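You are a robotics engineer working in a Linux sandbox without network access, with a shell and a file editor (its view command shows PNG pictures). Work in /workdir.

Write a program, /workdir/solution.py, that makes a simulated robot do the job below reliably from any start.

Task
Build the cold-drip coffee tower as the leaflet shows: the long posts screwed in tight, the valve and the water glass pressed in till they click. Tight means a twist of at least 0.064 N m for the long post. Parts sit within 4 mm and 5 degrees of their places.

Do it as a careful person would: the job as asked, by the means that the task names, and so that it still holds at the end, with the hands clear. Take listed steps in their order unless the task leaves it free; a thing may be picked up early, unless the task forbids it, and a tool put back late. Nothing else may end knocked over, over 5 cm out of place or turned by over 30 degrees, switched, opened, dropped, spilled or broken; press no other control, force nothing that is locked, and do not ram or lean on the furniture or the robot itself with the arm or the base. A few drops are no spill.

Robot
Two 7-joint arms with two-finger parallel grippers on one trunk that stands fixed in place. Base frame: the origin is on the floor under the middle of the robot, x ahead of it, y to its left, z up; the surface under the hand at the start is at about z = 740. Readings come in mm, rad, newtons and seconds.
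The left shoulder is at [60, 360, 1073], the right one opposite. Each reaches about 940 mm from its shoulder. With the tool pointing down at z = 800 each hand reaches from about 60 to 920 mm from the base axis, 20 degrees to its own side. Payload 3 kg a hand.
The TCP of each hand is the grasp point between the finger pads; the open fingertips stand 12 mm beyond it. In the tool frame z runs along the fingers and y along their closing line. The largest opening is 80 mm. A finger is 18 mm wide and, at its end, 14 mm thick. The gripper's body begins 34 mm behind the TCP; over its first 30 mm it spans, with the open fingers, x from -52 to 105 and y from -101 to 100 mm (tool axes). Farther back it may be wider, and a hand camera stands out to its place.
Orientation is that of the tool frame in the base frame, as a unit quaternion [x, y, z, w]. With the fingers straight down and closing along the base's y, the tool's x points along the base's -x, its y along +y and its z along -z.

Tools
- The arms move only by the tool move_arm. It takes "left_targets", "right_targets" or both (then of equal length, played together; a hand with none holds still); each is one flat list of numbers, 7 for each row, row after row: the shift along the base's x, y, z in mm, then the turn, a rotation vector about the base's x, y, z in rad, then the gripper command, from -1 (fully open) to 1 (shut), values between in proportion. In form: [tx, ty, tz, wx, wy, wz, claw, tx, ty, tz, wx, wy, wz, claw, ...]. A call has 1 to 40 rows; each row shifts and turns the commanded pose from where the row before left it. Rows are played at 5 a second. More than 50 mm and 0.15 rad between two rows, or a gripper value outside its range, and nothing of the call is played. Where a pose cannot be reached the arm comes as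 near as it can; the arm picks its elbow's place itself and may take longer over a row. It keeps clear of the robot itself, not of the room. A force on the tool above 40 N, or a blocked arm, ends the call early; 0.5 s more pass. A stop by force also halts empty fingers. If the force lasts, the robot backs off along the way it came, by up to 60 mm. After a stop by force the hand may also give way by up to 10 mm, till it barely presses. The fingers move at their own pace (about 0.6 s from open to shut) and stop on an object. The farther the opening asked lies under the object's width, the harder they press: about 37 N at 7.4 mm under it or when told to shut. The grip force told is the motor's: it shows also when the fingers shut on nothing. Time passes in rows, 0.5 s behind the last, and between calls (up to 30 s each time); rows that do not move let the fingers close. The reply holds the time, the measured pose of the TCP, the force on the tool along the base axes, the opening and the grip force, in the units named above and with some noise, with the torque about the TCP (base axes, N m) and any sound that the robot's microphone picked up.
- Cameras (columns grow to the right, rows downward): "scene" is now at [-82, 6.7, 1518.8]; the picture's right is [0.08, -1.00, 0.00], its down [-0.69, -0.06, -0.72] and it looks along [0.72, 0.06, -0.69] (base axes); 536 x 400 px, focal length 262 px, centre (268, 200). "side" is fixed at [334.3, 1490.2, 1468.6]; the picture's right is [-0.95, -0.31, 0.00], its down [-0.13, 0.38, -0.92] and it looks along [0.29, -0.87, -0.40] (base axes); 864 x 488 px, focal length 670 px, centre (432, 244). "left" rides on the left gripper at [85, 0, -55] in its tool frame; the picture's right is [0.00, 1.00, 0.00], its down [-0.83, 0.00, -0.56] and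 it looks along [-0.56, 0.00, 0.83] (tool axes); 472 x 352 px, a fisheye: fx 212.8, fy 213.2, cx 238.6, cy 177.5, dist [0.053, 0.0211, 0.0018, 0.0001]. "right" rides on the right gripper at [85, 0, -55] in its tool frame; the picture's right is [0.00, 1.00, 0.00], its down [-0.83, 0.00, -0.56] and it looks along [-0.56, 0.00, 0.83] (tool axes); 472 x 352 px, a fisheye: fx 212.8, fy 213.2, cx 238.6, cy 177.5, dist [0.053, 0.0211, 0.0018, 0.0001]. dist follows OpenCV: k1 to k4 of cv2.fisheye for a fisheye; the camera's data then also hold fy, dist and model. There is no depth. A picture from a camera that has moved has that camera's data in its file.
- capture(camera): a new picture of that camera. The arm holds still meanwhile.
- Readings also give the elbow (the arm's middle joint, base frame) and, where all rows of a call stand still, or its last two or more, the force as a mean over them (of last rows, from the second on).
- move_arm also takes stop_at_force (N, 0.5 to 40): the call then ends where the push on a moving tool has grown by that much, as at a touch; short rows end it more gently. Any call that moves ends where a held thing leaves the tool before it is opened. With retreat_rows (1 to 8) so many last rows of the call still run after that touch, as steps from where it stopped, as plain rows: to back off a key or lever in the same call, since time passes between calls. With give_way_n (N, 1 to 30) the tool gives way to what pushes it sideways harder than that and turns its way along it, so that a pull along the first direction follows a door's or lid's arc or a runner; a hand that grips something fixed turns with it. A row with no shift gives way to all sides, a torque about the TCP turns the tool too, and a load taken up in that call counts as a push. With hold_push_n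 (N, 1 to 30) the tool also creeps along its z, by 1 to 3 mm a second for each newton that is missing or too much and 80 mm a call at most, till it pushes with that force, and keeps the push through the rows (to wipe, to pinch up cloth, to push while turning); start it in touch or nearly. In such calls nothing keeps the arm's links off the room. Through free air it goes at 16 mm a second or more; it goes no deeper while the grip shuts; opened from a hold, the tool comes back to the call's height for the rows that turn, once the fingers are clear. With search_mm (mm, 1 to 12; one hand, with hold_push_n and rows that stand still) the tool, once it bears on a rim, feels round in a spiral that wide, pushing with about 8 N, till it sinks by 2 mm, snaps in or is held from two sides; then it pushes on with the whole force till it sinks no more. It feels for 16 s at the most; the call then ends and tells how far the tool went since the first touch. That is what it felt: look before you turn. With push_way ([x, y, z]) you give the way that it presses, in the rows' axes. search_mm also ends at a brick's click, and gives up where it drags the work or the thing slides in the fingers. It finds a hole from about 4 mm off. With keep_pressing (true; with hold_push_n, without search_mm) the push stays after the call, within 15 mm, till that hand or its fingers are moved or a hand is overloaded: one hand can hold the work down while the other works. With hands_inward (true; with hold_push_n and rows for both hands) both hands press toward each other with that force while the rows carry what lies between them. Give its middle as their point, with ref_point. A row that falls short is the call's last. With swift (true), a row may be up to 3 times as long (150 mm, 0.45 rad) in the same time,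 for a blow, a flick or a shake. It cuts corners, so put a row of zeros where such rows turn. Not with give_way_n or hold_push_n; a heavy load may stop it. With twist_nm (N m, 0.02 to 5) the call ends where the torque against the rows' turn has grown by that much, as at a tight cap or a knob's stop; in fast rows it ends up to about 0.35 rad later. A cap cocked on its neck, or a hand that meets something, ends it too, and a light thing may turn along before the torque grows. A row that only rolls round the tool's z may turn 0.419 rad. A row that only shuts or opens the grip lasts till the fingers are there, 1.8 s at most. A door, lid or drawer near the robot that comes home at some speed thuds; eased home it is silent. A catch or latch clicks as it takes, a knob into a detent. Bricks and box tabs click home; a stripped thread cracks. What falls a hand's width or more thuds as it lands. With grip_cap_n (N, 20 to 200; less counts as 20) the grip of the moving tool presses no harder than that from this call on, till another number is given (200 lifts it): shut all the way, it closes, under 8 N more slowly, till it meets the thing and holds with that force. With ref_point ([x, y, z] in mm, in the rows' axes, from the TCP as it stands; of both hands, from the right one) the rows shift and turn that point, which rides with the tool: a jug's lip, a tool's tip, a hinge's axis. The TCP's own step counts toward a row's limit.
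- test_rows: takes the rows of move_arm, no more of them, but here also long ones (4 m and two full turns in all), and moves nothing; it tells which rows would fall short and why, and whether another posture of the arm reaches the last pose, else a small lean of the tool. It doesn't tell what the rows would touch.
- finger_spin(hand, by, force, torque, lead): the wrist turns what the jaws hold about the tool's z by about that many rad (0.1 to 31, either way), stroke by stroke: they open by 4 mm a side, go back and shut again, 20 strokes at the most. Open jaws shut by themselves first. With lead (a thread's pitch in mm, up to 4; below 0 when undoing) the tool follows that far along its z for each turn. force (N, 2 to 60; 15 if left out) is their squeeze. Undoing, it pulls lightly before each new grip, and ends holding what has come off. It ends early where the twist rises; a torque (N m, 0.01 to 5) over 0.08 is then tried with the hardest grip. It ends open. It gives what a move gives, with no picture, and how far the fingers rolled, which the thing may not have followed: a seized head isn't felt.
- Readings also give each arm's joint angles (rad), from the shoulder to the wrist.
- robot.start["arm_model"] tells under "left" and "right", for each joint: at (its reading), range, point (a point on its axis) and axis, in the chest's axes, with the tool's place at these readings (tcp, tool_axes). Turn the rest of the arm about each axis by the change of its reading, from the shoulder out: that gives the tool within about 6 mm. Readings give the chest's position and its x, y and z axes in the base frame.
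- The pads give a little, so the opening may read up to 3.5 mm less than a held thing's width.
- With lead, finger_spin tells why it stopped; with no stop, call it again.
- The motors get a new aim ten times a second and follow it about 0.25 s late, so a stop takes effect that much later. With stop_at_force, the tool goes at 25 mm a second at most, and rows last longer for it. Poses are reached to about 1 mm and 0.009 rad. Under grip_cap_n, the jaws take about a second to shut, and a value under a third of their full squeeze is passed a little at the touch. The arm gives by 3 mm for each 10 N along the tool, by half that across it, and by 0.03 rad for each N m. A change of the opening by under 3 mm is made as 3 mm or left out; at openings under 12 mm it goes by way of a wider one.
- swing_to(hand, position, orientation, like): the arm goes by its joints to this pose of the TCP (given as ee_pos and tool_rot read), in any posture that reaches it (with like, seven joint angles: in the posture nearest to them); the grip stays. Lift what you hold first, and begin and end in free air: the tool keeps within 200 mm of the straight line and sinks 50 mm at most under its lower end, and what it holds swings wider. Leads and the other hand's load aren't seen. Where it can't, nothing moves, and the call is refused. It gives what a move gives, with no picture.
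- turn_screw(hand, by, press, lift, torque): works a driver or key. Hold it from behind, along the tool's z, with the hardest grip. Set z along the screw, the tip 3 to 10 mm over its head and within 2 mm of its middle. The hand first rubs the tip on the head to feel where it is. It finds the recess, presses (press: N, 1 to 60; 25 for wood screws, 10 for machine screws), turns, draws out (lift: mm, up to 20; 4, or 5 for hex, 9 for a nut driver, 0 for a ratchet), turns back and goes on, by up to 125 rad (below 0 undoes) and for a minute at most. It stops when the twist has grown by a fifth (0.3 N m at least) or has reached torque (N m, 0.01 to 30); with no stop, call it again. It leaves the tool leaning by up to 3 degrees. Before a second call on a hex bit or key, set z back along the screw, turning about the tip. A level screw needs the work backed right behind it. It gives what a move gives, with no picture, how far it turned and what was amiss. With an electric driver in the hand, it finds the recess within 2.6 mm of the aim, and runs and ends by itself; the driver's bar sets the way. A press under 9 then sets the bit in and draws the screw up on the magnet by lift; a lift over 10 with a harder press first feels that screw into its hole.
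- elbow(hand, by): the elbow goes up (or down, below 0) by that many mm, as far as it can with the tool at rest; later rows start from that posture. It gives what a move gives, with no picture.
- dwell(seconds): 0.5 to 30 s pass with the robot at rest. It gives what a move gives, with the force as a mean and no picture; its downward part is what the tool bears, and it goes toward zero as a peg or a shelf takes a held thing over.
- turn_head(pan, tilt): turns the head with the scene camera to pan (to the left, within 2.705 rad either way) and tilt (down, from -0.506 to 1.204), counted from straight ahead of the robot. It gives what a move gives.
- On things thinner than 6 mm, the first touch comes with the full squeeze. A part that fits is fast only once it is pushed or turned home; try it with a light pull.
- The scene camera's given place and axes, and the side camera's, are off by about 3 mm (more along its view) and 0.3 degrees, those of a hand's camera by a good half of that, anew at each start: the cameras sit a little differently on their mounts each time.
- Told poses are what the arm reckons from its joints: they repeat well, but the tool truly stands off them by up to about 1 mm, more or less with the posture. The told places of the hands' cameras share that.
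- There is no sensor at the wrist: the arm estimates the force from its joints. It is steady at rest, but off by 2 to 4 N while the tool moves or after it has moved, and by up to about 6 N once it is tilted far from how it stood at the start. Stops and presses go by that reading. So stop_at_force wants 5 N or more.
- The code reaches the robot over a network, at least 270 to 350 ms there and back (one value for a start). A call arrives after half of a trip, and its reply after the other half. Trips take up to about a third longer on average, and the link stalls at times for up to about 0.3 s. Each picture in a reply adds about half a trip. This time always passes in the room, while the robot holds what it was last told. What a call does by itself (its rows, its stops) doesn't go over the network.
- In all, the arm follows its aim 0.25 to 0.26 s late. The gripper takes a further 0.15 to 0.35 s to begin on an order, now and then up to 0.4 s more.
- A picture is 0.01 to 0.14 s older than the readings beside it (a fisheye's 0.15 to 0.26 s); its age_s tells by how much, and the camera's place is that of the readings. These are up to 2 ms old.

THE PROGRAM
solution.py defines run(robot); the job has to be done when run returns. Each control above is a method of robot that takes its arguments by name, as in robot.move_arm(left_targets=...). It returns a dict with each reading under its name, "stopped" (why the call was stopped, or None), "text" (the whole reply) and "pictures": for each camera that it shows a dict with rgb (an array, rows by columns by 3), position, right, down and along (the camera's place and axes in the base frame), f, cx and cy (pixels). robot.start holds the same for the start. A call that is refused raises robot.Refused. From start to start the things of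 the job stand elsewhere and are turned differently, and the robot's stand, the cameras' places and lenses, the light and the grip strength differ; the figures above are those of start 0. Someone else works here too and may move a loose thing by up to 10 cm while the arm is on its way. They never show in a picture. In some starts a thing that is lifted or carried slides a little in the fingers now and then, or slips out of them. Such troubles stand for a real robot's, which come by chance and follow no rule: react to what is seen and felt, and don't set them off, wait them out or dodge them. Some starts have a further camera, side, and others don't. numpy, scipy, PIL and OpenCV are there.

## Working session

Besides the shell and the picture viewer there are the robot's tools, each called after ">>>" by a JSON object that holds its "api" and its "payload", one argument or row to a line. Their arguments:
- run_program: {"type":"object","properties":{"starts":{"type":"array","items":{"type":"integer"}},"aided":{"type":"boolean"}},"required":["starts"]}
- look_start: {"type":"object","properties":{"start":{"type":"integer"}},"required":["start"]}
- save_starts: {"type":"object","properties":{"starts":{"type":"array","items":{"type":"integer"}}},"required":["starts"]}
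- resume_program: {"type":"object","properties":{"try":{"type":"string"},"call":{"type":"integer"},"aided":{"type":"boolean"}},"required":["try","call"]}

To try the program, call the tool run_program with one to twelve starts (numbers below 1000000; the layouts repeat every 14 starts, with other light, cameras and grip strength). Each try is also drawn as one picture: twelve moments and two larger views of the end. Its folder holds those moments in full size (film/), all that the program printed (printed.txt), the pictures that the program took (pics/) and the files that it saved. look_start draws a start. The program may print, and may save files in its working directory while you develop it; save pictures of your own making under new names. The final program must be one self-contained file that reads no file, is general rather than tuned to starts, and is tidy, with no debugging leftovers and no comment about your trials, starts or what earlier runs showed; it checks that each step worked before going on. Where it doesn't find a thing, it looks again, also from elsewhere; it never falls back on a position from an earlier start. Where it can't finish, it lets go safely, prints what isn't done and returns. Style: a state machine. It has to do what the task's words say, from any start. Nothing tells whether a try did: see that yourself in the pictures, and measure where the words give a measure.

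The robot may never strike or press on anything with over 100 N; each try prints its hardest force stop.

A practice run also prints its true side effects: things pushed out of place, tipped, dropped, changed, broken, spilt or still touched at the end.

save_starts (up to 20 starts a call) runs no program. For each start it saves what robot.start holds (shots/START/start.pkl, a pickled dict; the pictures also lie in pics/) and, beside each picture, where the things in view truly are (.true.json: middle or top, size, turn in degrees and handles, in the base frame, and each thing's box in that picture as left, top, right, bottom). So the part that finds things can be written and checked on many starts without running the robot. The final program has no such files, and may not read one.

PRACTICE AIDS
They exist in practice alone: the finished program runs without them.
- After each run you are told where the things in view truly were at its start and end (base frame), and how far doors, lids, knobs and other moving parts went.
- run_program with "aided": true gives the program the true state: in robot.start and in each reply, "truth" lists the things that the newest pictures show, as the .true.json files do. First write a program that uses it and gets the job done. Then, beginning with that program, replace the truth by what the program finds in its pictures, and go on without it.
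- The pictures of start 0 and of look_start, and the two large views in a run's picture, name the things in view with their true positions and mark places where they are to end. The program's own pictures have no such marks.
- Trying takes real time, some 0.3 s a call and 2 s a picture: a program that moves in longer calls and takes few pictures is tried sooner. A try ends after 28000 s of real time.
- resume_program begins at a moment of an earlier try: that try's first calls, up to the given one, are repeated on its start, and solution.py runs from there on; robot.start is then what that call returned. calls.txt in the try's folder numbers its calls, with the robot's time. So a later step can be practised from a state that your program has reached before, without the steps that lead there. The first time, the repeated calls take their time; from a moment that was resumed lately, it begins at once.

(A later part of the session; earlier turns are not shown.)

```bash
cd /workdir; cat src/s6_plan.py src/s7_hand.py
```

```text
# ----------------------------------------------------------------------------------------------- planning

DOWN = np.diag([-1.0, 1, -1])
PAD = np.array([[-9, -5], [9, 12]])
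# Where a part may be held: a stretch of its axis, its width there, and how far off the axis the grip's middle is.
BANDS = {CUP_SHELF: [(0, 11, 51.3, 50.1)], TOP_SHELF: [(11, 24, 38, 0)],
         FLASK: [(59, 72, 39.6, 0), (4, 44, 58, 0)], CUP: [(50, 66, 50, 0), (21, 46, 50, 0)],
         SCREEN: [(19, 34, 13, 0)], VALVE: [(40, 56, 29.6, 0), (16, 40, 16.6, 0)], WATER_GLASS: [(33, 79, 58, 0), (0, 11, 11.2, 0)],
         LID: [(14, 29, 16, 0), (6, 12, 58.8, 0)], LONG_POST: [(40, 122, 14.4, 0)], SHORT_POST: [(20, 74, 14.4, 0)]}
# The slants (degrees) at which a part may be let go on a flat top, and those at which it then comes to rest.
RESTS = {CUP: {80: 80}, VALVE: {75: 75}, WATER_GLASS: {90: 90}, LONG_POST: {90: 90}, SHORT_POST: {90: 90},
         FLASK: {0: 0, 15: 0, 90: 90}, SCREEN: {0: 0, 20: 0, 42: 0, 114: 114}, LID: {0: 0, 20: 0, 42: 0, 140: 140}}
PLAY, SCREW_GRIP = 8, 116


class Grips(NamedTuple):
    """Ways to hold a part: tool poses in its frame, the widths held and their costs."""
    T: np.ndarray
    width: np.ndarray
    cost: np.ndarray

    def only(self, chosen):
        return Grips(*(field[chosen] for field in self))


class Hold(NamedTuple):
    """A hand at a part: the tool's pose, the part's pose and the width held."""
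    cost: float
    hand: object = None
    tool: np.ndarray = None
    part: np.ndarray = None
    width: float = 0.0


def symmetries(model):
    count = 3 if len(model.pieces) > 1 else 24
    return frame(R=turn(Z, np.arange(count) * 2 * np.pi / count))


@cache
def grips_of(model):
    found = []
    for low, high, width, aside in BANDS[model]:
        around = span(0, 2 * np.pi / 3, 0.27)[:-1] if len(model.pieces) > 1 else [0]
        slants = np.radians([0] if aside else np.arange(-180, 180, 15))
        heights = span(low + 2, high + 3, max(3, (high - low) / 8))
        height, slant, shallow, side, spin_z = grid(heights, slants, [0, 4, 7], sorted({-aside, aside}), around).T
        T = frame(np.c_[shallow * np.sign(slant), side, height], turn(Y, slant) @ DOWN) @ frame(-PAD[:, 1].mean() * Z)
        axis = place(inv(T), grid([-1.5, 1.5], [0], np.arange(low + 0.25, high, 0.5)))[..., ::2]
        touch = ((axis > PAD[0]) & (axis < PAD[1])).all(-1).reshape(len(T), 2, -1).sum(-1).min(-1) / 2
        good = (touch > min(7.5, high - low - 2.5)) & ((shallow == 0) | (np.abs(np.sin(slant)) > 0.4))
        for gap, back, least in [(width + 1, 0, -0.6)] + [(width + PLAY, back, 1.5) for back in range(0, 61, 10)]:
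            balls = carried(backed(T[good], back), hand_balls(round(gap, 1)))
            good[good] = (model.distance(balls[..., :3]) - balls[..., 3]).min(1) > least
        lever = np.abs((height - model.middle[2]) * np.sin(slant))
        cost = np.maximum(15 - touch, 0) / 6 + shallow / 10 + lever / 100
        if model is LONG_POST:
            cost += 2.0 * ((slant != 0) | (np.abs(height - PAD[:, 1].mean() - SCREW_GRIP + 7) > 6))
        found.append(Grips(frame(R=turn(Z, spin_z)) @ T, np.full(len(T), width), cost).only(good))
    return Grips(*map(np.concatenate, zip(*found)))


def raised(T, height):
    return frame(height * Z) @ T


def backed(T, distance):
    return T @ frame(-distance * Z)


def alike(T, model, near):
    """Of the poses in which the model looks as it does at T, the one that is turned most like `near`."""
    R = T[:3, :3].T @ near[:3, :3]
    angle = math.atan2(R[1, 0] - R[0, 1], R[0, 0] + R[1, 1])
    if len(model.pieces) > 1:
        angle = round(angle / (2 * np.pi / 3)) * 2 * np.pi / 3
    return T @ frame(R=turn(Z, angle))


def rise(thing, things):
    """How far a thing has to go straight up to be well clear of these."""
    heights = span(10, 100, 3)
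    clear = clearance(carried(raised(thing.T, heights[:, None]), part_balls(thing.model)), things) > 10
    return heights[clear.argmax()] if clear.any() else heights[-1]


def rate_holds(hands, thing, grips, things):
    """For each hand and grip: the cost of that hold on the thing where it is, and the best of the poses
    that leave the thing looking the same."""
    parts = thing.T @ symmetries(thing.model)
    T = parts[:, None] @ grips.T
    slant = angle_between(T[..., :3, 2], -Z)
    cost = np.where(slant < (1.85 if thing.top > TABLE_Z + 150 else 1.25), 1.1 * slant ** 2, np.inf)
    things = [other for other in things if norm(other.middle - thing.middle) < other.model.radius + 400]
    stages = [(PLAY, 0, 0, 3), (0, 0, 0, 0), (PLAY, 20, 0, 1), (PLAY, 50, 0, 1), (PLAY, 80, 0, 1), (PLAY, 0, 30, 1)]
    for width, (play, back, up, weight) in product(np.unique(grips.width), stages):
        live = (cost < np.inf) & (grips.width == width)
        room = clearance(carried(raised(backed(T[live], back), up), hand_balls(round(width + play, 1))), things, 7)
        cost[live] += np.where(room > 0.7, weight * (1 - room / 7) ** 2, np.inf)
    live, costs = cost < np.inf, np.tile(cost, (len(hands), 1, 1))
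    for hand, own in zip(hands, costs):
        q, strain = hand.arm.postures(T[live])
        near = strain < np.inf
        for pose in (backed(T[live][near], 70), raised(T[live][near], 40)):
            strain[near] += 0.3 * hand.arm.postures(pose)[1]
        near = strain < np.inf
        strain[near] += np.where(clearance(hand.arm.balls(q[near]), things) > 0, 0, np.inf)
        own[live] += strain
    return costs.min(1), parts[costs.argmin(1)]


def best_hold(hands, grips, cost, parts):
    """The cheapest of the holds that `rate_holds` has rated."""
    if not cost.size or cost.min() == np.inf:
        return Hold(np.inf)
    hand, grip = np.unravel_index(cost.argmin(), cost.shape)
    return Hold(cost.min(), hands[hand], parts[hand, grip] @ grips.T[grip], parts[hand, grip], grips.width[grip])


def resting_places(world, thing, things, hands, shun=None):
    """Ways to lay the thing down on free spots of the table and the boards, not near the point `shun`:
    pairs of the thing as it is let go and as it comes to rest."""
    model, rim = thing.model, span(0, 2 * np.pi, 0.4)
    air = np.r_[[(0, 0, 90, 45)], [(r * math.cos(a), r * math.sin(a), 75, 10) for r in (40, 80) for a in rim]]
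    spots = []
    for floor, edge in ((world.table, 45), (world['post board'], 5), (world['glass board'], 5)):
        top, margin = floor.model.pieces[0][0], edge + min(model.radius, 45)
        points = place(floor.T, grid(*[span(a + margin, b - margin, 15) for a, b in zip(top.low[:2], top.high[:2])], top.high[2:]))
        reach = np.min([norm((points - hand.arm.shoulder)[:, :2], axis=1) for hand in hands], 0)
        score = clearance(carried(frame(points), air), things, 40) / 10 - np.maximum(reach - 640, 0) / 50
        score -= norm(points - thing.middle, axis=1) / 200
        good = (reach < 800) & (shun is None or norm(points - shun, axis=1) > 170)
        spots.append(np.c_[points, score][good])
    spots = np.concatenate(spots)

    def laid(R):
        return frame(Z * foot(model, R[None, :, 2]) - R @ model.middle, R)

    ways = [[laid(R @ slant) for slant in turn(Y, np.radians(slants))] for slants in RESTS.get(model, {0: 0}).items()
            for R in turn(Z, np.arange(8 if slants[0] else 1) * np.pi / 4)]
    free = np.zeros((len(ways), len(spots)), bool)
    for fits, (_, resting) in zip(free, ways):
        balls = part_balls(model, resting)
        balls = np.unique(np.round(balls / 8) * 8 * [1, 1, 0, 0] + [0, 0, 12.5, 0], axis=0)
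        fits[:] = clearance(carried(frame(spots[:, :3]), balls), things, 13) > 12
    score = np.where(free.any(0), spots[:, 3] + 2 * free.mean(0) + 100, 0)
    chosen = peaks(np.c_[spots[:, :3], np.arange(len(spots))], score, 4, 90) if len(spots) else []
    return [tuple(thing.at(frame(spot[:3]) @ T) for T in way) for spot in chosen
            for way, fits in zip(ways, free[:, int(spot[3])]) if fits]


def plan(world, hands, thing, seat, now, later=None, shun=None):
    """How to pick the thing up and where to put it: in its seat, or down at one of two stops on the way there.
    `now` are the things round about. If `later` gives those at the time of its turn, it is only moved aside."""
    grips, rated = grips_of(thing.model), {}

    def costs(lying, things):
        key = tuple(np.r_[lying.middle, lying.axis].round(2)), id(things)
        if key not in rated:
            rated[key] = rate_holds(hands, lying, grips, things)[0]
        return rated[key]

    start, parts = rate_holds(hands, thing, grips, now)
    onward = costs(seat, later or now) + grips.cost
    best, target = best_hold(hands, grips, start + onward + (np.inf if later else 0), parts), seat
    for bearable in (7, 20):
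        if best.cost > bearable and max(start.min(), onward.min()) < np.inf:
            offers = [onward]
            for stop, resting in resting_places(world, thing, now + (later or []), hands, shun):
                again = 3 + (costs(resting, later or now) + onward).min() + 2 * angle_between(stop.axis, resting.axis)
                if again + start.min() < best.cost:
                    offers.append(costs(stop, now) + grips.cost + again)
                    hold = best_hold(hands, grips, start + offers[-1], parts)
                    if hold.cost < best.cost:
                        best, target = hold, stop
            onward = np.min(offers, 0)
    return best, target


def plan_base(world, hands):
    """The least shift of the base that brings its threaded holes within easy reach from straight above, and
    the hold with fingertips in its recess that draws it there."""
    base, things = world['base'], world.others('base')
    shifts = grid(span(-48, 48, 6), span(-48, 48, 6), [0])
    shifts = shifts[norm(shifts, axis=1) <= 48]
    holes = place(base.T, circle_of_three(0)) + shifts[:, None]
    far = np.min([norm((holes - hand.arm.shoulder)[..., :2], axis=-1) for hand in hands], 0).max(1)
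    rim = part_balls(BASE, base.T)
    rim = rim[rim[:, 2] > TABLE_Z + 8]
    room = np.min([clearance(carried(frame(share * shifts), rim), things) for share in (0.5, 1)], 0)
    cost = np.maximum(far - 780, 0) + 0.3 * norm(shifts, axis=1) + np.where(room < min(clearance(rim, things), 6) - 1, np.inf, 0)
    shift = shifts[cost.argmin()]
    grips = Grips(frame(25.2 * Z, turn(Z, np.arange(8) * np.pi / 12) @ DOWN), np.full(8, 14.0), np.zeros(8))
    start, parts = rate_holds(hands, base, grips, things)
    return shift, best_hold(hands, grips, start + rate_holds(hands, base.at(frame(shift) @ base.T), grips, things)[0], parts)


def plan_screwing(hands, post, things):
    """The best hold straight above a post."""
    grips = Grips(frame([SCREW_GRIP * Z], DOWN), np.array([14.4]), np.zeros(1))
    return best_hold(hands, grips, *rate_holds(hands, post, grips, things))


def plan_setting(hand, target, things):
    """The best hold with which the hand can set its load down as the target lies."""
    grips = Grips(inv(hand.load.T)[None], np.array([round(hand.gap) + 1.0]), np.zeros(1))
    return best_hold([hand], grips, *rate_holds([hand], target, grips, things))


# -------------------------------------------------------------------------------------------------- hands

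class Trouble(Exception):
    """A step didn't go as planned."""


def line(a, b, step=45.0):
    """Poses on the straight way from a to b, a row apart."""
    shift, twisting = b[:3, 3] - a[:3, 3], rotvec(b[:3, :3] @ a[:3, :3].T)
    shares = span(0, 1, 1 / max(norm(shift) / step, norm(twisting) / min(0.14, step / 60), 1))[1:, None]
    return frame(a[:3, 3] + shares * shift, spin(shares * twisting) @ a[:3, :3])


class Hand:
    """One arm with its gripper and camera. `load` is the held part, posed in the tool's frame."""

    def __init__(self, robot, side):
        start = robot.start
        self.robot, self.side, self.claw, self.load = robot, side, -1.0, None
        self.arm = Arm(start['arm_model'][side], frame(start['chest position'], np.array(start['chest axes']).T))
        self.outward = np.sign(self.arm.shoulder[1])
        self.call('dwell', seconds=0.5)
        self.eye = Eye(self.picture(), self.T)

    def read(self, reply):
        self.T = frame(reply[f'{self.side}_ee_pos'], Rotation.from_quat(reply[f'{self.side}_tool_rot']).as_matrix())
        self.q, self.gap = np.array(reply[f'{self.side}_joint angles']), reply[f'{self.side}_finger_gap']
        self.force = np.array(reply.get(f'{self.side}_mean force', reply[f'{self.side}_contact_force']))
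        self.text = reply['text']

    def call(self, control, **arguments):
        """Gives why the control stopped early, if it did."""
        try:
            reply = getattr(self.robot, control)(**arguments)
        except self.robot.Refused as refusal:
            raise Trouble(f'{control} was refused: {refusal}') from None
        self.read(reply)
        return reply['stopped']

    def picture(self):
        return self.robot.capture(camera=self.side)['pictures'][self.side]

    def look(self):
        view = View(self.picture(), self.eye, self.gap)
        self.T = view.tool
        return view

    def play(self, poses, rest=1, **options):
        """Leads the tool through these poses, a row each, and rests for some rows. Gives why it stopped early."""
        path = np.concatenate([[self.T], poses] + [poses[-1:]] * rest)
        turns = rotvec(path[1:, :3, :3] @ path[:-1, :3, :3].swapaxes(1, 2))
        rows = np.c_[np.diff(path[:, :3, 3], axis=0), turns, np.full(len(turns), self.claw)].round(5)
        for first in range(0, len(rows), 40):
            stopped = self.call('move_arm', **{f'{self.side}_targets': rows[first:first + 40].ravel().tolist()}, **options)
            if stopped:
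                return stopped
        return None

    def move(self, T, step=45.0, **options):
        return self.play(line(self.T, T, step), **options)

    def feel(self, T, step=5):
        """Goes slowly to a pose where nothing should be in the way."""
        if self.move(T, step, stop_at_force=10) and self.off(T)[0] > 2.5:
            raise Trouble(f'the {self.side} hand met something')

    def roll(self, angle, step=0.4, **options):
        """Turns the tool about its own axis. Gives why it stopped early."""
        return self.play(self.T @ frame(R=turn(Z, span(0, angle, step)[1:])), **options)

    def roll_room(self):
        """How far the tool can roll back and forth without the last joint nearing its ends."""
        return sorted(self.arm.sense * (np.array([self.arm.low[6] + 0.65, self.arm.high[6] - 0.65]) - self.q[6]))

    def off(self, T, point=(0, 0, 0)):
        """How far the tool is from a pose: at a point that rides with it, and in its turn."""
        return norm(place(T, [point]) - place(self.T, [point])), norm(rotvec(T[:3, :3] @ self.T[:3, :3].T))

    def settle(self, T, point=(0, 0, 0), within=0.3):
        """Corrects the tool's pose till a point that rides with it is close to where it should be."""
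        for _ in range(4):
            distance, angle = self.off(T, point)
            if distance < within and angle < 0.01:
                break
            self.move(T, 10, rest=2)

    def set_gap(self, gap):
        """Sets the fingers' opening for the rows to come."""
        self.claw = float(np.clip(1 - 2 * gap / FULL_GAP, -1, 1))

    def grip(self, gap):
        self.set_gap(gap)
        self.play(self.T[None], rest=0)
        self.play(self.T[None], rest=0)

    def balls(self):
        own = hand_balls(round(max(self.gap, FULL_GAP * (1 - self.claw) / 2)))
        return own if self.load is None else np.r_[own, part_balls(self.load.model, self.load.T)]

    def travel(self, T, things, toll=lambda T: 0, like=None):
        """Goes to a pose on a way that is clear of these things."""
        for attempt in range(3):
            goal, cost = self.arm.postures(T[None], like)
            way = find_way(self.arm, self.q, goal[0], self.balls(), things, toll) if cost[0] < np.inf else None
            if way is None:
                raise Trouble(f'the {self.side} hand finds no way')
            path = self.arm.forward(np.concatenate([joint_line(a, b, 0.005) for a, b in zip(way, way[1:])]))[0]
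            rows = np.cumsum(np.maximum(norm(np.diff(path[:, :3, 3], axis=0), axis=1) / 42,
                                        norm(rotvec(path[1:, :3, :3] @ path[:-1, :3, :3].swapaxes(1, 2)), axis=1) / 0.125))
            path = np.r_[path[1:][np.searchsorted(rows, span(0, rows[-1], 1)[1:-1])], [T]] if len(rows) else T[None]
            if attempt < 2:
                stopped = self.play(path)
            else:
                stopped = self.swing(T, goal[0])
            distance, angle = self.off(T)
            if self.load and self.gap < 2:
                raise Trouble(f'the {self.load.name} has slipped out')
            if distance < 5 and angle < 0.04:
                return
        raise Trouble(f'the {self.side} hand was stopped on its way: {stopped}')

    def swing(self, T, q):
        return self.call('swing_to', hand=self.side, position=T[:3, 3].tolist(), like=q.tolist(),
                         orientation=Rotation.from_matrix(T[:3, :3]).as_quat().tolist())

    def scan(self, point, things):
        """Takes pictures all round from above a point, or from as near to there as the hand can get."""
        inward = unit((self.arm.shoulder - point) * [1, 1, 0])
        shifts = grid([0, 50, 100, 150, 200], [0, 50, 100, 150, 200, 260]) @ [Z, inward]
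        stations = frame(point * [1, 1, 0] + (TABLE_Z + 220) * Z + shifts[np.argsort(norm(shifts, axis=1))], DOWN)
        rolls = span(self.arm.low[6] + 0.5, self.arm.high[6] - 0.5, 0.4)
        for q, cost in zip(*self.arm.postures(stations)):
            q = np.c_[np.tile(q[:6], (len(rolls), 1)), rolls[::1 if self.q[6] < rolls.mean() else -1]]
            poses = self.arm.forward(q)[0]
            if cost < 1 and min(clearance(carried(poses, self.balls()), things).min(), clearance(self.arm.balls(q), things)[0]) > 22:
                self.travel(poses[0], things, like=q[0])
                views = [self.look()]
                for k in range(1, len(poses) - 3, 4):
                    self.roll(self.arm.sense * (q[k + 3, 6] - q[k - 1, 6]))
                    views.append(self.look())
                return views
        return []

    def park(self, things):
        home = frame(self.arm.shoulder + [380, 190 * self.outward, -50], DOWN)
        if norm(self.T[:3, 3] - home[:3, 3]) > 20:
            self.travel(home, things)
```

```bash
cd /workdir; cat src/s8_job.py
```

```text
# ------------------------------------------------------------------------------------------------ the job

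class Lost(Trouble):
    """A part isn't where it was thought to be."""


class Job:
    """The state machine: each state is a method that gives the next one."""

    def __init__(self, robot):
        self.hands, self.world = [Hand(robot, side) for side in ('right', 'left')], World()
        self.hand, self.name, self.hold, self.target, self.seating = self.hands[0], 'base', None, None, False
        self.troubles, self.moves, self.unforeseen = Counter(), Counter(), LOOSE_PARTS[1:]

    def run(self, state):
        while state:
            try:
                save_state(self, state)  # DEBUG
                state = state()
            except Trouble as trouble:
                print(f'{self.name}: {trouble}')
                self.troubles[self.name] += 1
                if isinstance(trouble, Lost):
                    self.world.things.pop(self.name, None)
                state = self.recover if self.troubles[self.name] < 8 else self.give_up

    def around(self):
        """The things that the hand and its load have to keep clear of."""
        return self.world.others(self.name) if self.hand.load else self.world.others()

    def use(self, hand):
        for other in self.hands:
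            if other is not hand:
                other.park(self.world.others())
        self.hand = hand

    def look(self):
        """Takes a picture with the working hand and finds its load in it."""
        hand, view = self.hand, self.hand.look()
        if hand.load:
            if hand.gap < self.hold.width - 8:
                hand.load = None
                raise Lost('it has slipped out')
            thing, sureness = fit_held(hand.load.at(hand.T @ hand.load.T), view)
            note('load', sureness, (inv(hand.T) @ thing.T)[:3, 3] - hand.load.T[:3, 3], np.degrees(angle_between(thing.axis, hand.T[:3, :3] @ hand.load.axis)), 'gap', hand.gap)  # DEBUG
            hand.load, view.held = thing.at(inv(hand.T) @ thing.T), [thing]
        return view

    def toll(self, T):
        """Loads are carried low and over the table."""
        beyond = self.world.table.distance(T[..., :3, 3] * [1, 1, 0] + (TABLE_Z - 20) * Z) + 20
        return np.maximum(T[..., 2, 3] - TABLE_Z - 100, 0) / 150 + np.clip(beyond / 10, 0, 3)

    def back_off(self, distance=60):
        """Draws the empty hand back along its fingers, or else upwards."""
        hand = self.hand
        ways = np.array([backed(hand.T, distance), raised(backed(hand.T, distance / 2), distance / 2), raised(hand.T, distance)])
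        room = np.min([clearance(carried(hand.T + share * (ways - hand.T), hand.balls()), self.around(), 5)
                       for share in (0.2, 0.4, 0.7, 1)], 0)
        hand.move(ways[(np.where(hand.arm.postures(ways, hand.q)[1] < np.inf, room, -99) - [0, 1, 1.5]).argmax()], 15)

    def widest_gap(self, tool, width):
        """The opening that leaves as much room between the fingers as round them."""
        plays = np.array([PLAY, 11, 15, 22])
        gaps = np.minimum(width + plays, FULL_GAP)
        poses = np.array([backed(tool, back) for back in (0, 15, 30, 50)])
        room = [clearance(carried(poses, hand_balls(round(gap))), self.world.others(self.name), 12).min() for gap in gaps]
        return gaps[np.minimum(plays / 2, room).argmax()]

    def survey(self):
        """Looks over the whole table, from further places if something is missing."""
        unknown, views = [Thing('unknown', Model(Block((0, -800, 0), (800, 800, 160))), frame((480, 0, TABLE_Z)))], []
        for x, ys in ((700, (120, 380)), (620, (20, 260)), (760, (220, 500))):
            for hand in self.hands:
                for y in ys:
                    views += hand.scan(np.array([x, y * hand.outward, 0]), unknown)
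                hand.park(unknown)
                balance([view for view in views if view.eye is hand.eye])
            if not self.world.understand(views):
                break
        check_truth(self.world)  # DEBUG
        return self.draw_base if self.world.table else self.give_up

    def draw_base(self):
        """Draws the base a little nearer by its recess, if its holes are too far off."""
        shift, hold = plan_base(self.world, self.hands)
        note('shift', shift, hold.cost)  # DEBUG
        if norm(shift) == 0 or not hold.hand:
            return self.choose
        self.use(hold.hand)
        hand, start = self.hand, self.world['base'].T
        hand.set_gap(hold.width + PLAY)
        hand.travel(raised(hold.tool, 60), self.around())
        self.world.refit_tower([self.look()])
        tool = self.world['base'].T @ inv(start) @ hold.tool
        hand.move(raised(tool, 12), 20)
        hand.settle(raised(tool, 12), within=0.7)
        hand.move(tool, 3, stop_at_force=8)
        if hand.off(tool)[0] < 3:
            hand.move(frame(shift + 4 * unit(shift)) @ tool, 5, stop_at_force=25)
            hand.move(frame(-3 * unit(shift)) @ hand.T, 5)
        self.world.set_base(frame((hand.T - tool)[:3, 3]) @ self.world['base'].T)
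        hand.move(raised(hand.T, 90), 25)
        base, views = self.world['base'], [self.look()]
        base, sureness = best_pose(base, *guesses(BASE, base.middle, 0), views, self.world.others('base'), flat=True)
        note('base', sureness, base.middle - self.world['base'].middle)  # DEBUG
        if sureness < SURE:
            return self.survey
        self.world.set_base(base.T)
        return self.choose

    def choose(self):
        """Plans the next step of the leaflet, or a move that makes room for it or for a later one."""
        world, left = self.world, [name for name in STEPS if name not in self.world.built]
        if not left:
            return self.inspect
        self.name = name = left[0]
        if name not in world.things:
            return self.search
        while world.built and self.unforeseen:
            if self.foresee(self.unforeseen[0]):
                return self.grasp
            self.unforeseen.pop(0)
        seat = world.seat(name)
        self.hold, self.target = plan(world, self.hands, world[name], seat, world.others(name))
        self.seating = self.target is seat
        note('plan', name, describe(self.hold), 'seat' if self.seating else self.target.middle)  # DEBUG
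        if self.hold.hand or self.make_room(name):
            return self.grasp
        print(f'{name}: no hand can get at it')
        return self.give_up

    def plan_aside(self, name, without=(), shun=None):
        world = self.world
        return plan(world, self.hands, world[name], world.seat(name), world.others(name, *without), world.later(name), shun)

    def take_on(self, name, hold, target):
        """Makes moving a part aside the next thing to do, if there is a hold for that."""
        if hold.hand and self.moves[name] < 4:
            note('aside', name, describe(hold), target.middle)  # DEBUG
            self.name, self.hold, self.target, self.seating = name, hold, target, False
            self.moves[name] += 1
            return True
        return False

    def foresee(self, name):
        """Plans to move a part now if the tower would be in the way of getting it later."""
        world = self.world
        if name not in world.things:
            return False
        cost = plan(world, self.hands, world[name], world.seat(name), world.later(name))[0].cost
        note('foresee', name, cost)  # DEBUG
        if cost < 10:
            return False
        hold, target = self.plan_aside(name)
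        return self.take_on(name, hold, target) if hold.cost < cost - 2 else cost == np.inf and self.make_room(name)

    def make_room(self, name):
        """Plans to move a loose neighbour that keeps the hands from a part."""
        world, spot = self.world, self.world[name].middle
        loose = [thing for thing in world.others(name, *world.built) if thing.name in LOOSE_PARTS]
        for other in sorted(loose, key=lambda thing: norm(thing.middle - spot))[:3]:
            if self.plan_aside(name, [other.name])[0].hand and self.take_on(other.name, *self.plan_aside(other.name, shun=spot)):
                return True
        return False

    def search(self):
        """Looks for a part that has gone: first where it was, then all over the table."""
        last, views = self.hand.T[:3, 3], []
        points = sorted(grid([680], [-380, -130, 130, 380], [0]), key=lambda point: norm(point - last))
        for point in [last] + points:
            self.use(min(self.hands, key=lambda hand: norm(hand.arm.shoulder - point)) if views else self.hand)
            views += self.hand.scan(point, self.around())
            if views and not self.world.find([self.name], views):
                check_truth(self.world)  # DEBUG
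                return self.choose
        raise Trouble('it is nowhere to be seen')

    def grasp(self):
        """Goes to the part, looking as it gets nearer, and shuts the fingers on it."""
        world, name, hold = self.world, self.name, self.hold
        self.use(hold.hand)
        hand, grip, tool, views = self.hand, inv(hold.part) @ hold.tool, hold.tool, []
        hand.set_gap(self.widest_gap(tool, hold.width))
        hand.travel(backed(tool, 70), self.around())
        for back in (35, 15):
            views.append(self.look())
            if world.follow(name, views) < SURE:
                raise Lost('it is no longer there')
            part = alike(world[name].T, PARTS[name], hold.part)
            tool = part @ grip
            if norm((tool - hold.tool)[:3, 3]) > 7 or angle_between(part[:3, 2], hold.part[:3, 2]) > 0.2:
                raise Trouble('it lies otherwise than it did')
            hand.feel(backed(tool, back))
        hand.settle(backed(tool, 15), within=0.7)
        hand.move(tool, 4, stop_at_force=8)
        if hand.off(tool)[0] > 4:
            raise Trouble('the fingers met something')
        hand.settle(tool, within=0.7)
        self.look()
        hand.load, miss = world[name].at(inv(hand.T) @ part), (inv(tool) @ hand.T)[1, 3]
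        at = (inv(tool) @ hand.T)[:3, 3]  # DEBUG
        hand.grip(0)
        note('gap', hand.gap - hold.width, at, hand.force)  # DEBUG
        if not -5 < hand.gap - hold.width < 3:
            hand.load = None
            hand.grip(hold.width + PLAY)
            raise Trouble('the fingers did not close on it as they should')
        hand.load = hand.load.at(frame(miss * Y) @ hand.load.T)
        return self.lift

    def lift(self):
        hand, thing = self.hand, self.world[self.name]
        stopped = hand.move(raised(hand.T, rise(thing, self.around())), 10)
        self.look()
        if stopped:
            raise Trouble(stopped)
        return self.carry

    def carry(self):
        """Takes the load to a little above where it goes."""
        hand, things = self.hand, self.around()
        hold = plan_setting(hand, self.target, things)
        note('setting', describe(hold))  # DEBUG
        if not hold.hand:
            raise Trouble('it cannot be set down as it is held')
        self.target = self.target.at(hold.part)
        hand.travel(raised(hold.tool, rise(self.target, things) + 15), things, self.toll)
        return self.insert if self.seating else self.lay

    def lay(self):
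        """Sets the load down on a flat top."""
        hand = self.hand
        self.look()
        tool = alike(self.target.T, self.target.model, hand.T @ hand.load.T) @ inv(hand.load.T)
        hand.feel(raised(tool, 6))
        hand.move(raised(tool, -4), 1.5, stop_at_force=5)
        self.let_go()
        return self.choose

    def let_go(self):
        hand = self.hand
        self.world.put(hand.load.at(hand.T @ hand.load.T))
        hand.grip(self.widest_gap(hand.T, self.hold.width))
        hand.load = None
        self.back_off()

    def insert(self):
        """Lowers the load into its seat. Where it meets a rim, it tries the likeliest spot that is left."""
        hand, name, step, views = self.hand, self.name, STEPS[self.name], []
        for height in (rise(self.target, self.around()), step.depth + 6):
            views.append(self.look())
            seat = alike(self.world.true_seat(name, views), PARTS[name], hand.T @ hand.load.T)
            home, foot = seat @ inv(hand.load.T), hand.load.T[:3, 3]
            hand.feel(raised(home, height))
        rest = THREAD if name in LONG_POSTS else 0
        offsets = grid(span(-3, 3, 0.25), span(-3, 3, 0.25), [0]) * max(step.play, 1)
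        chance = np.exp(-(norm(offsets, axis=1) / (1 + step.play)) ** 2)
        catches = norm(offsets[:, None] - offsets, axis=-1) < step.play
        for _ in range(14):
            aim = frame(offsets[(catches @ chance).argmax()]) @ home
            for height in (5, 3.5, 2):
                hand.move(raised(aim, step.depth + height), 5, rest=2, stop_at_force=10)
            before = place(hand.T, [foot])[0] - seat[:3, 3]  # DEBUG
            hand.move(raised(aim, rest - 3), 1.5, stop_at_force=7)
            off = place(hand.T, [foot])[0] - seat[:3, 3]
            note('peck', (aim - home)[:2, 3], before, off, hand.force)  # DEBUG
            if off[2] < max(step.depth - 4, rest + 3):
                break
            chance[norm((offsets - off)[:, :2], axis=1) < step.play] *= 0.15
        else:
            hand.move(raised(home, step.depth + 20), 10)
            raise Trouble('it does not go in')
        self.target = self.target.at(seat)
        if name in LONG_POSTS:
            return self.screw
        if step.clicks or off[2] > 2:
            hand.move(raised(hand.T, -off[2] - 12), 1.5, stop_at_force=30 if step.clicks else 12)
            note('press', place(hand.T, [foot])[0] - seat[:3, 3], hand.force)  # DEBUG
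        self.let_go()
        return self.check

    def screw(self):
        """Turns a long post, which stands in its hole, down stroke by stroke till it is tight."""
        world, name, hand = self.world, self.name, self.hand
        post = world.seat(name).at(raised(level(hand.T @ hand.load.T, world.seat(name).T[2, 3]), THREAD))
        if angle_between(hand.T[:3, 2], -Z) > 0.05 or norm((hand.T - post.T)[:2, 3]) > 4:
            self.let_go()
            hold = plan_screwing(self.hands, post, world.others(name))
            if not hold.hand:
                raise Trouble('no hand can get above it')
            self.use(hold.hand)
            hand = hold.hand
            hand.set_gap(34)
            hand.travel(raised(hold.tool, 45), self.around())
            hand.feel(hold.tool)
        hand.load, turned, whole = None, 0, 2 * np.pi * THREAD / PITCH
        world.put(post)
        while turned < whole + 4:
            hand.grip(28)
            hand.roll(hand.roll_room()[0])
            hand.settle(frame(post.T[:3, 3] + (SCREW_GRIP - THREAD) * Z, axes(-Z, hand.T[:3, 0])), within=0.6)
            hand.grip(0)
            if abs(hand.gap - 14) > 3:
                raise Lost('it is not between the fingers')
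            stroke, quick, start = hand.roll_room()[1], whole - 2.2 - turned, hand.T
            stopped = hand.roll(*((min(stroke, quick), 0.3) if quick > 0.5 else (stroke, 0.05)), twist_nm=TIGHT)
            angle = (rotvec(start[:3, :3].T @ hand.T[:3, :3])[2] + 0.5) % (2 * np.pi) - 0.5
            turned += angle
            note('stroke', angle, turned, hand.T[:3, 3] - post.T[:3, 3], hand.q[6], REC.last[hand.side + '_moment'])  # DEBUG
            if stopped and quick <= 0.5:
                break
        hand.grip(28)
        world.set_base(frame((hand.T - world.seat(name).T)[:3, 3]) @ world['base'].T)
        world.put(world.seat(name))
        self.back_off()
        return self.check

    def check(self):
        """Looks whether the part sits in its seat."""
        world, name, views = self.world, self.name, [self.look()]
        world.put(world.seat(name))
        world.refit_tower(views)
        world.put(world.seat(name))
        thing, sureness = world.refit(name, views, (2, 2, 3, 0.04, 0.04, 0.03))
        note('check', sureness, thing.T[:3, 3] - world[name].T[:3, 3], np.degrees(angle_between(thing.axis, Z)))  # DEBUG
        check_truth(world, name)  # DEBUG
        world.built.append(name)
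        return self.choose

    def recover(self):
        """Gets the hand free and empty after a step has gone wrong."""
        hand = self.hand
        if hand.load and hand.gap > self.hold.width - 8:
            things = self.around()
            hand.move(raised(hand.T, rise(hand.load.at(hand.T @ hand.load.T), things)), 10)
            self.look()
            if not self.seating or self.troubles[self.name] % 2 == 0:
                stops = [stop for stop, _ in resting_places(self.world, hand.load.at(hand.T @ hand.load.T), things, [hand])]
                costs = [plan_setting(hand, stop, things).cost for stop in stops]
                if min(costs, default=np.inf) < np.inf:
                    self.target, self.seating = stops[np.argmin(costs)], False
            return self.carry
        if hand.load:
            hand.load = None
            self.world.things.pop(self.name, None)
        if not self.world.table:
            return self.survey
        if clearance(carried(hand.T, hand.balls()), self.around()) < 20:
            self.back_off(40)
        return self.choose

    def inspect(self):
        self.use(None)
        print('The tower is built.')

    def give_up(self):
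        print('Not done:', ', '.join(name for name in STEPS if name not in self.world.built))


def run(robot):
    robot = Recorder(robot)  # DEBUG
    if resume(robot): return  # DEBUG
    job = Job(robot)
    job.run(job.survey)
```

```bash
cd /workdir; cat dev/harness.py; cat dev/ed.py
```

```text
# ---- dev harness (never part of the final file)
import pickle as _pk, time as _tm, traceback as _tb
np.set_printoptions(suppress=True, precision=2, linewidth=200)
REC = None
def note(*a):
    out = ['%.2f' % x if isinstance(x, (float, np.floating)) else str(x).replace('  ', ' ').replace('[ ', '[') for x in a]
    if REC is None: return print(*out)
    print(('%d %.0fs' % (REC.n, REC.time)) if a[0] == '==' else '    ', *out, file=REC.notes, flush=True)
def describe(h):
    if h.cost == np.inf: return 'NONE'
    G = inv(h.part) @ h.tool
    return '%s c%.1f tilt%.0f phi%.0f h%.0f' % (h.hand.side[0], h.cost, np.degrees(angle_between(h.tool[:3, 2], -Z)), np.degrees(np.arctan2(G[2, 0], -G[2, 2])), (G @ [0, 0, 3.5, 1])[2])
TN = {'base': 'tower base', 'flask': 'coffee flask', 'valve': 'drip valve', 'lid': 'walnut lid'}
def check_truth(w, name=None):
    if REC is None: return
    REC.dump(w)
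    tt = REC.truth['things'] if isinstance(REC.truth, dict) and REC.truth else REC.truth
    out = []
    for n in ([name, 'base'] if name else PARTS):
        c = [t for t in tt if t['name'] == TN.get(n, n.rstrip(' 123'))]
        if c and n in w.things:
            t = min(c, key=lambda t: norm(w[n].middle - t['centre'])); e = t['centre'] - w[n].middle
            if name or norm(e) > 3: out.append('%s %s %d' % (n, e.round(1), t['tilt']))
    if out: note('TRUTH', *out)
def _named():
    return {k: v for k, v in globals().items() if isinstance(v, Model) or (isinstance(v, type) and v.__module__ == Model.__module__)}
class _P(_pk.Pickler):
    def persistent_id(s, o):
        if isinstance(o, Recorder): return 'REC'
        if isinstance(o, (Model, type)): return s.names.get(id(o))
class _U(_pk.Unpickler):
    def persistent_load(s, k): return REC if k == 'REC' else globals()[k]
def save_state(job, state):
    note('==', state.__name__, job.name)
    keep = [(h.eye, h.eye.hands, h.eye.rays, h.eye.rim) for h in job.hands]
    for e, *_ in keep: e.hands, e.rays, e.rim = {}, None, None
    with open('states.pkl', 'ab') as f:
        p = _P(f); p.names = {id(v): k for k, v in _named().items()}; p.dump((REC.n, state.__name__, job))
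    for e, a, b, c in keep: e.hands, e.rays, e.rim = a, b, c
def load_states(folder):
    out = []
    with open(folder + '/states.pkl', 'rb') as f:
        while True:
            try: out.append(_U(f).load())
            except EOFError: return out
def revive(job):
    for h in job.hands:
        e = h.eye
        xy = (grid(np.arange(e.shape[0]), np.arange(e.shape[1]))[:, ::-1] * 2 + 0.5 - e.centre) / e.focal
        angles = np.linspace(0, 1.6, 200); angle = np.interp(norm(xy, axis=1), e.bend(angles), angles)
        e.rays = np.c_[unit(xy) * np.sin(angle)[:, None], np.cos(angle)]; e.rim = angle > 1.06
    return job
RESUME = None
def resume(robot):
    if RESUME is None: return False
    folder, call = RESUME[:2]
    n, name, job = [s for s in load_states(folder) if s[0] == call][RESUME[2] if len(RESUME) > 2 else 0]
    REC.n = call; revive(job)
    if 'experiment' in globals(): experiment(job)
    else: job.run(getattr(job, name))
    return True
class Recorder:
    def __init__(s, robot):
        global REC
        REC = s
        s._r, s.start, s.Refused, s.f, s.n, s.time, s.truth = robot, robot.start, robot.Refused, open('log.pkl', 'wb'), 0, 0, {}
        s.notes = open('notes.txt', 'w')
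        s.keep('start', {}, robot.start)
    def dump(s, w):
        with open('worlds.pkl', 'ab') as f: _pk.dump((s.n, {n: t.T for n, t in list(w.things.items()) + ([('table', w.table)] if w.table else [])}, list(w.built)), f)
    def keep(s, name, k, r):
        _pk.dump((name, k, r), s.f); s.f.flush()
        if isinstance(r, dict):
            s.time = r.get('time', s.time); s.last = r
            if r.get('truth'): s.truth = r['truth']
    def __getattr__(s, name):
        def f(**k):
            try: r = getattr(s._r, name)(**k)
            except s.Refused as e:
                note('REFUSED', name, str(e)); raise
            s.n += 1; s.keep(name, k, r)
            if r.get('stopped'): note('[%d] %s: %s' % (s.n, name, r['stopped'][:110]))
            for key in r:
                if 'sound' in key or 'hear' in key: note('[%d] %s: %s' % (s.n, key, r[key]))
            return r
        return f
_print = print
def print(*a, **k):
    _print(*a, **k)
    if REC is not None and 'file' not in k: _print('!!', *a, file=REC.notes, flush=True)
def sub(p,a,b):
    p='/workdir/src/'+p if '/' not in p else p
    s=open(p).read(); assert s.count(a)==1,(p,s.count(a),a); open(p,'w').write(s.replace(a,b))
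def cut(p,a,b,new):
    """replace from the start of a up to (not including) b"""
    p='/workdir/src/'+p if '/' not in p else p
    s=open(p).read(); assert s.count(a)==1,(p,s.count(a),a); i=s.index(a); j=s.index(b,i+1) if b else len(s); open(p,'w').write(s[:i]+new+s[j:])
```

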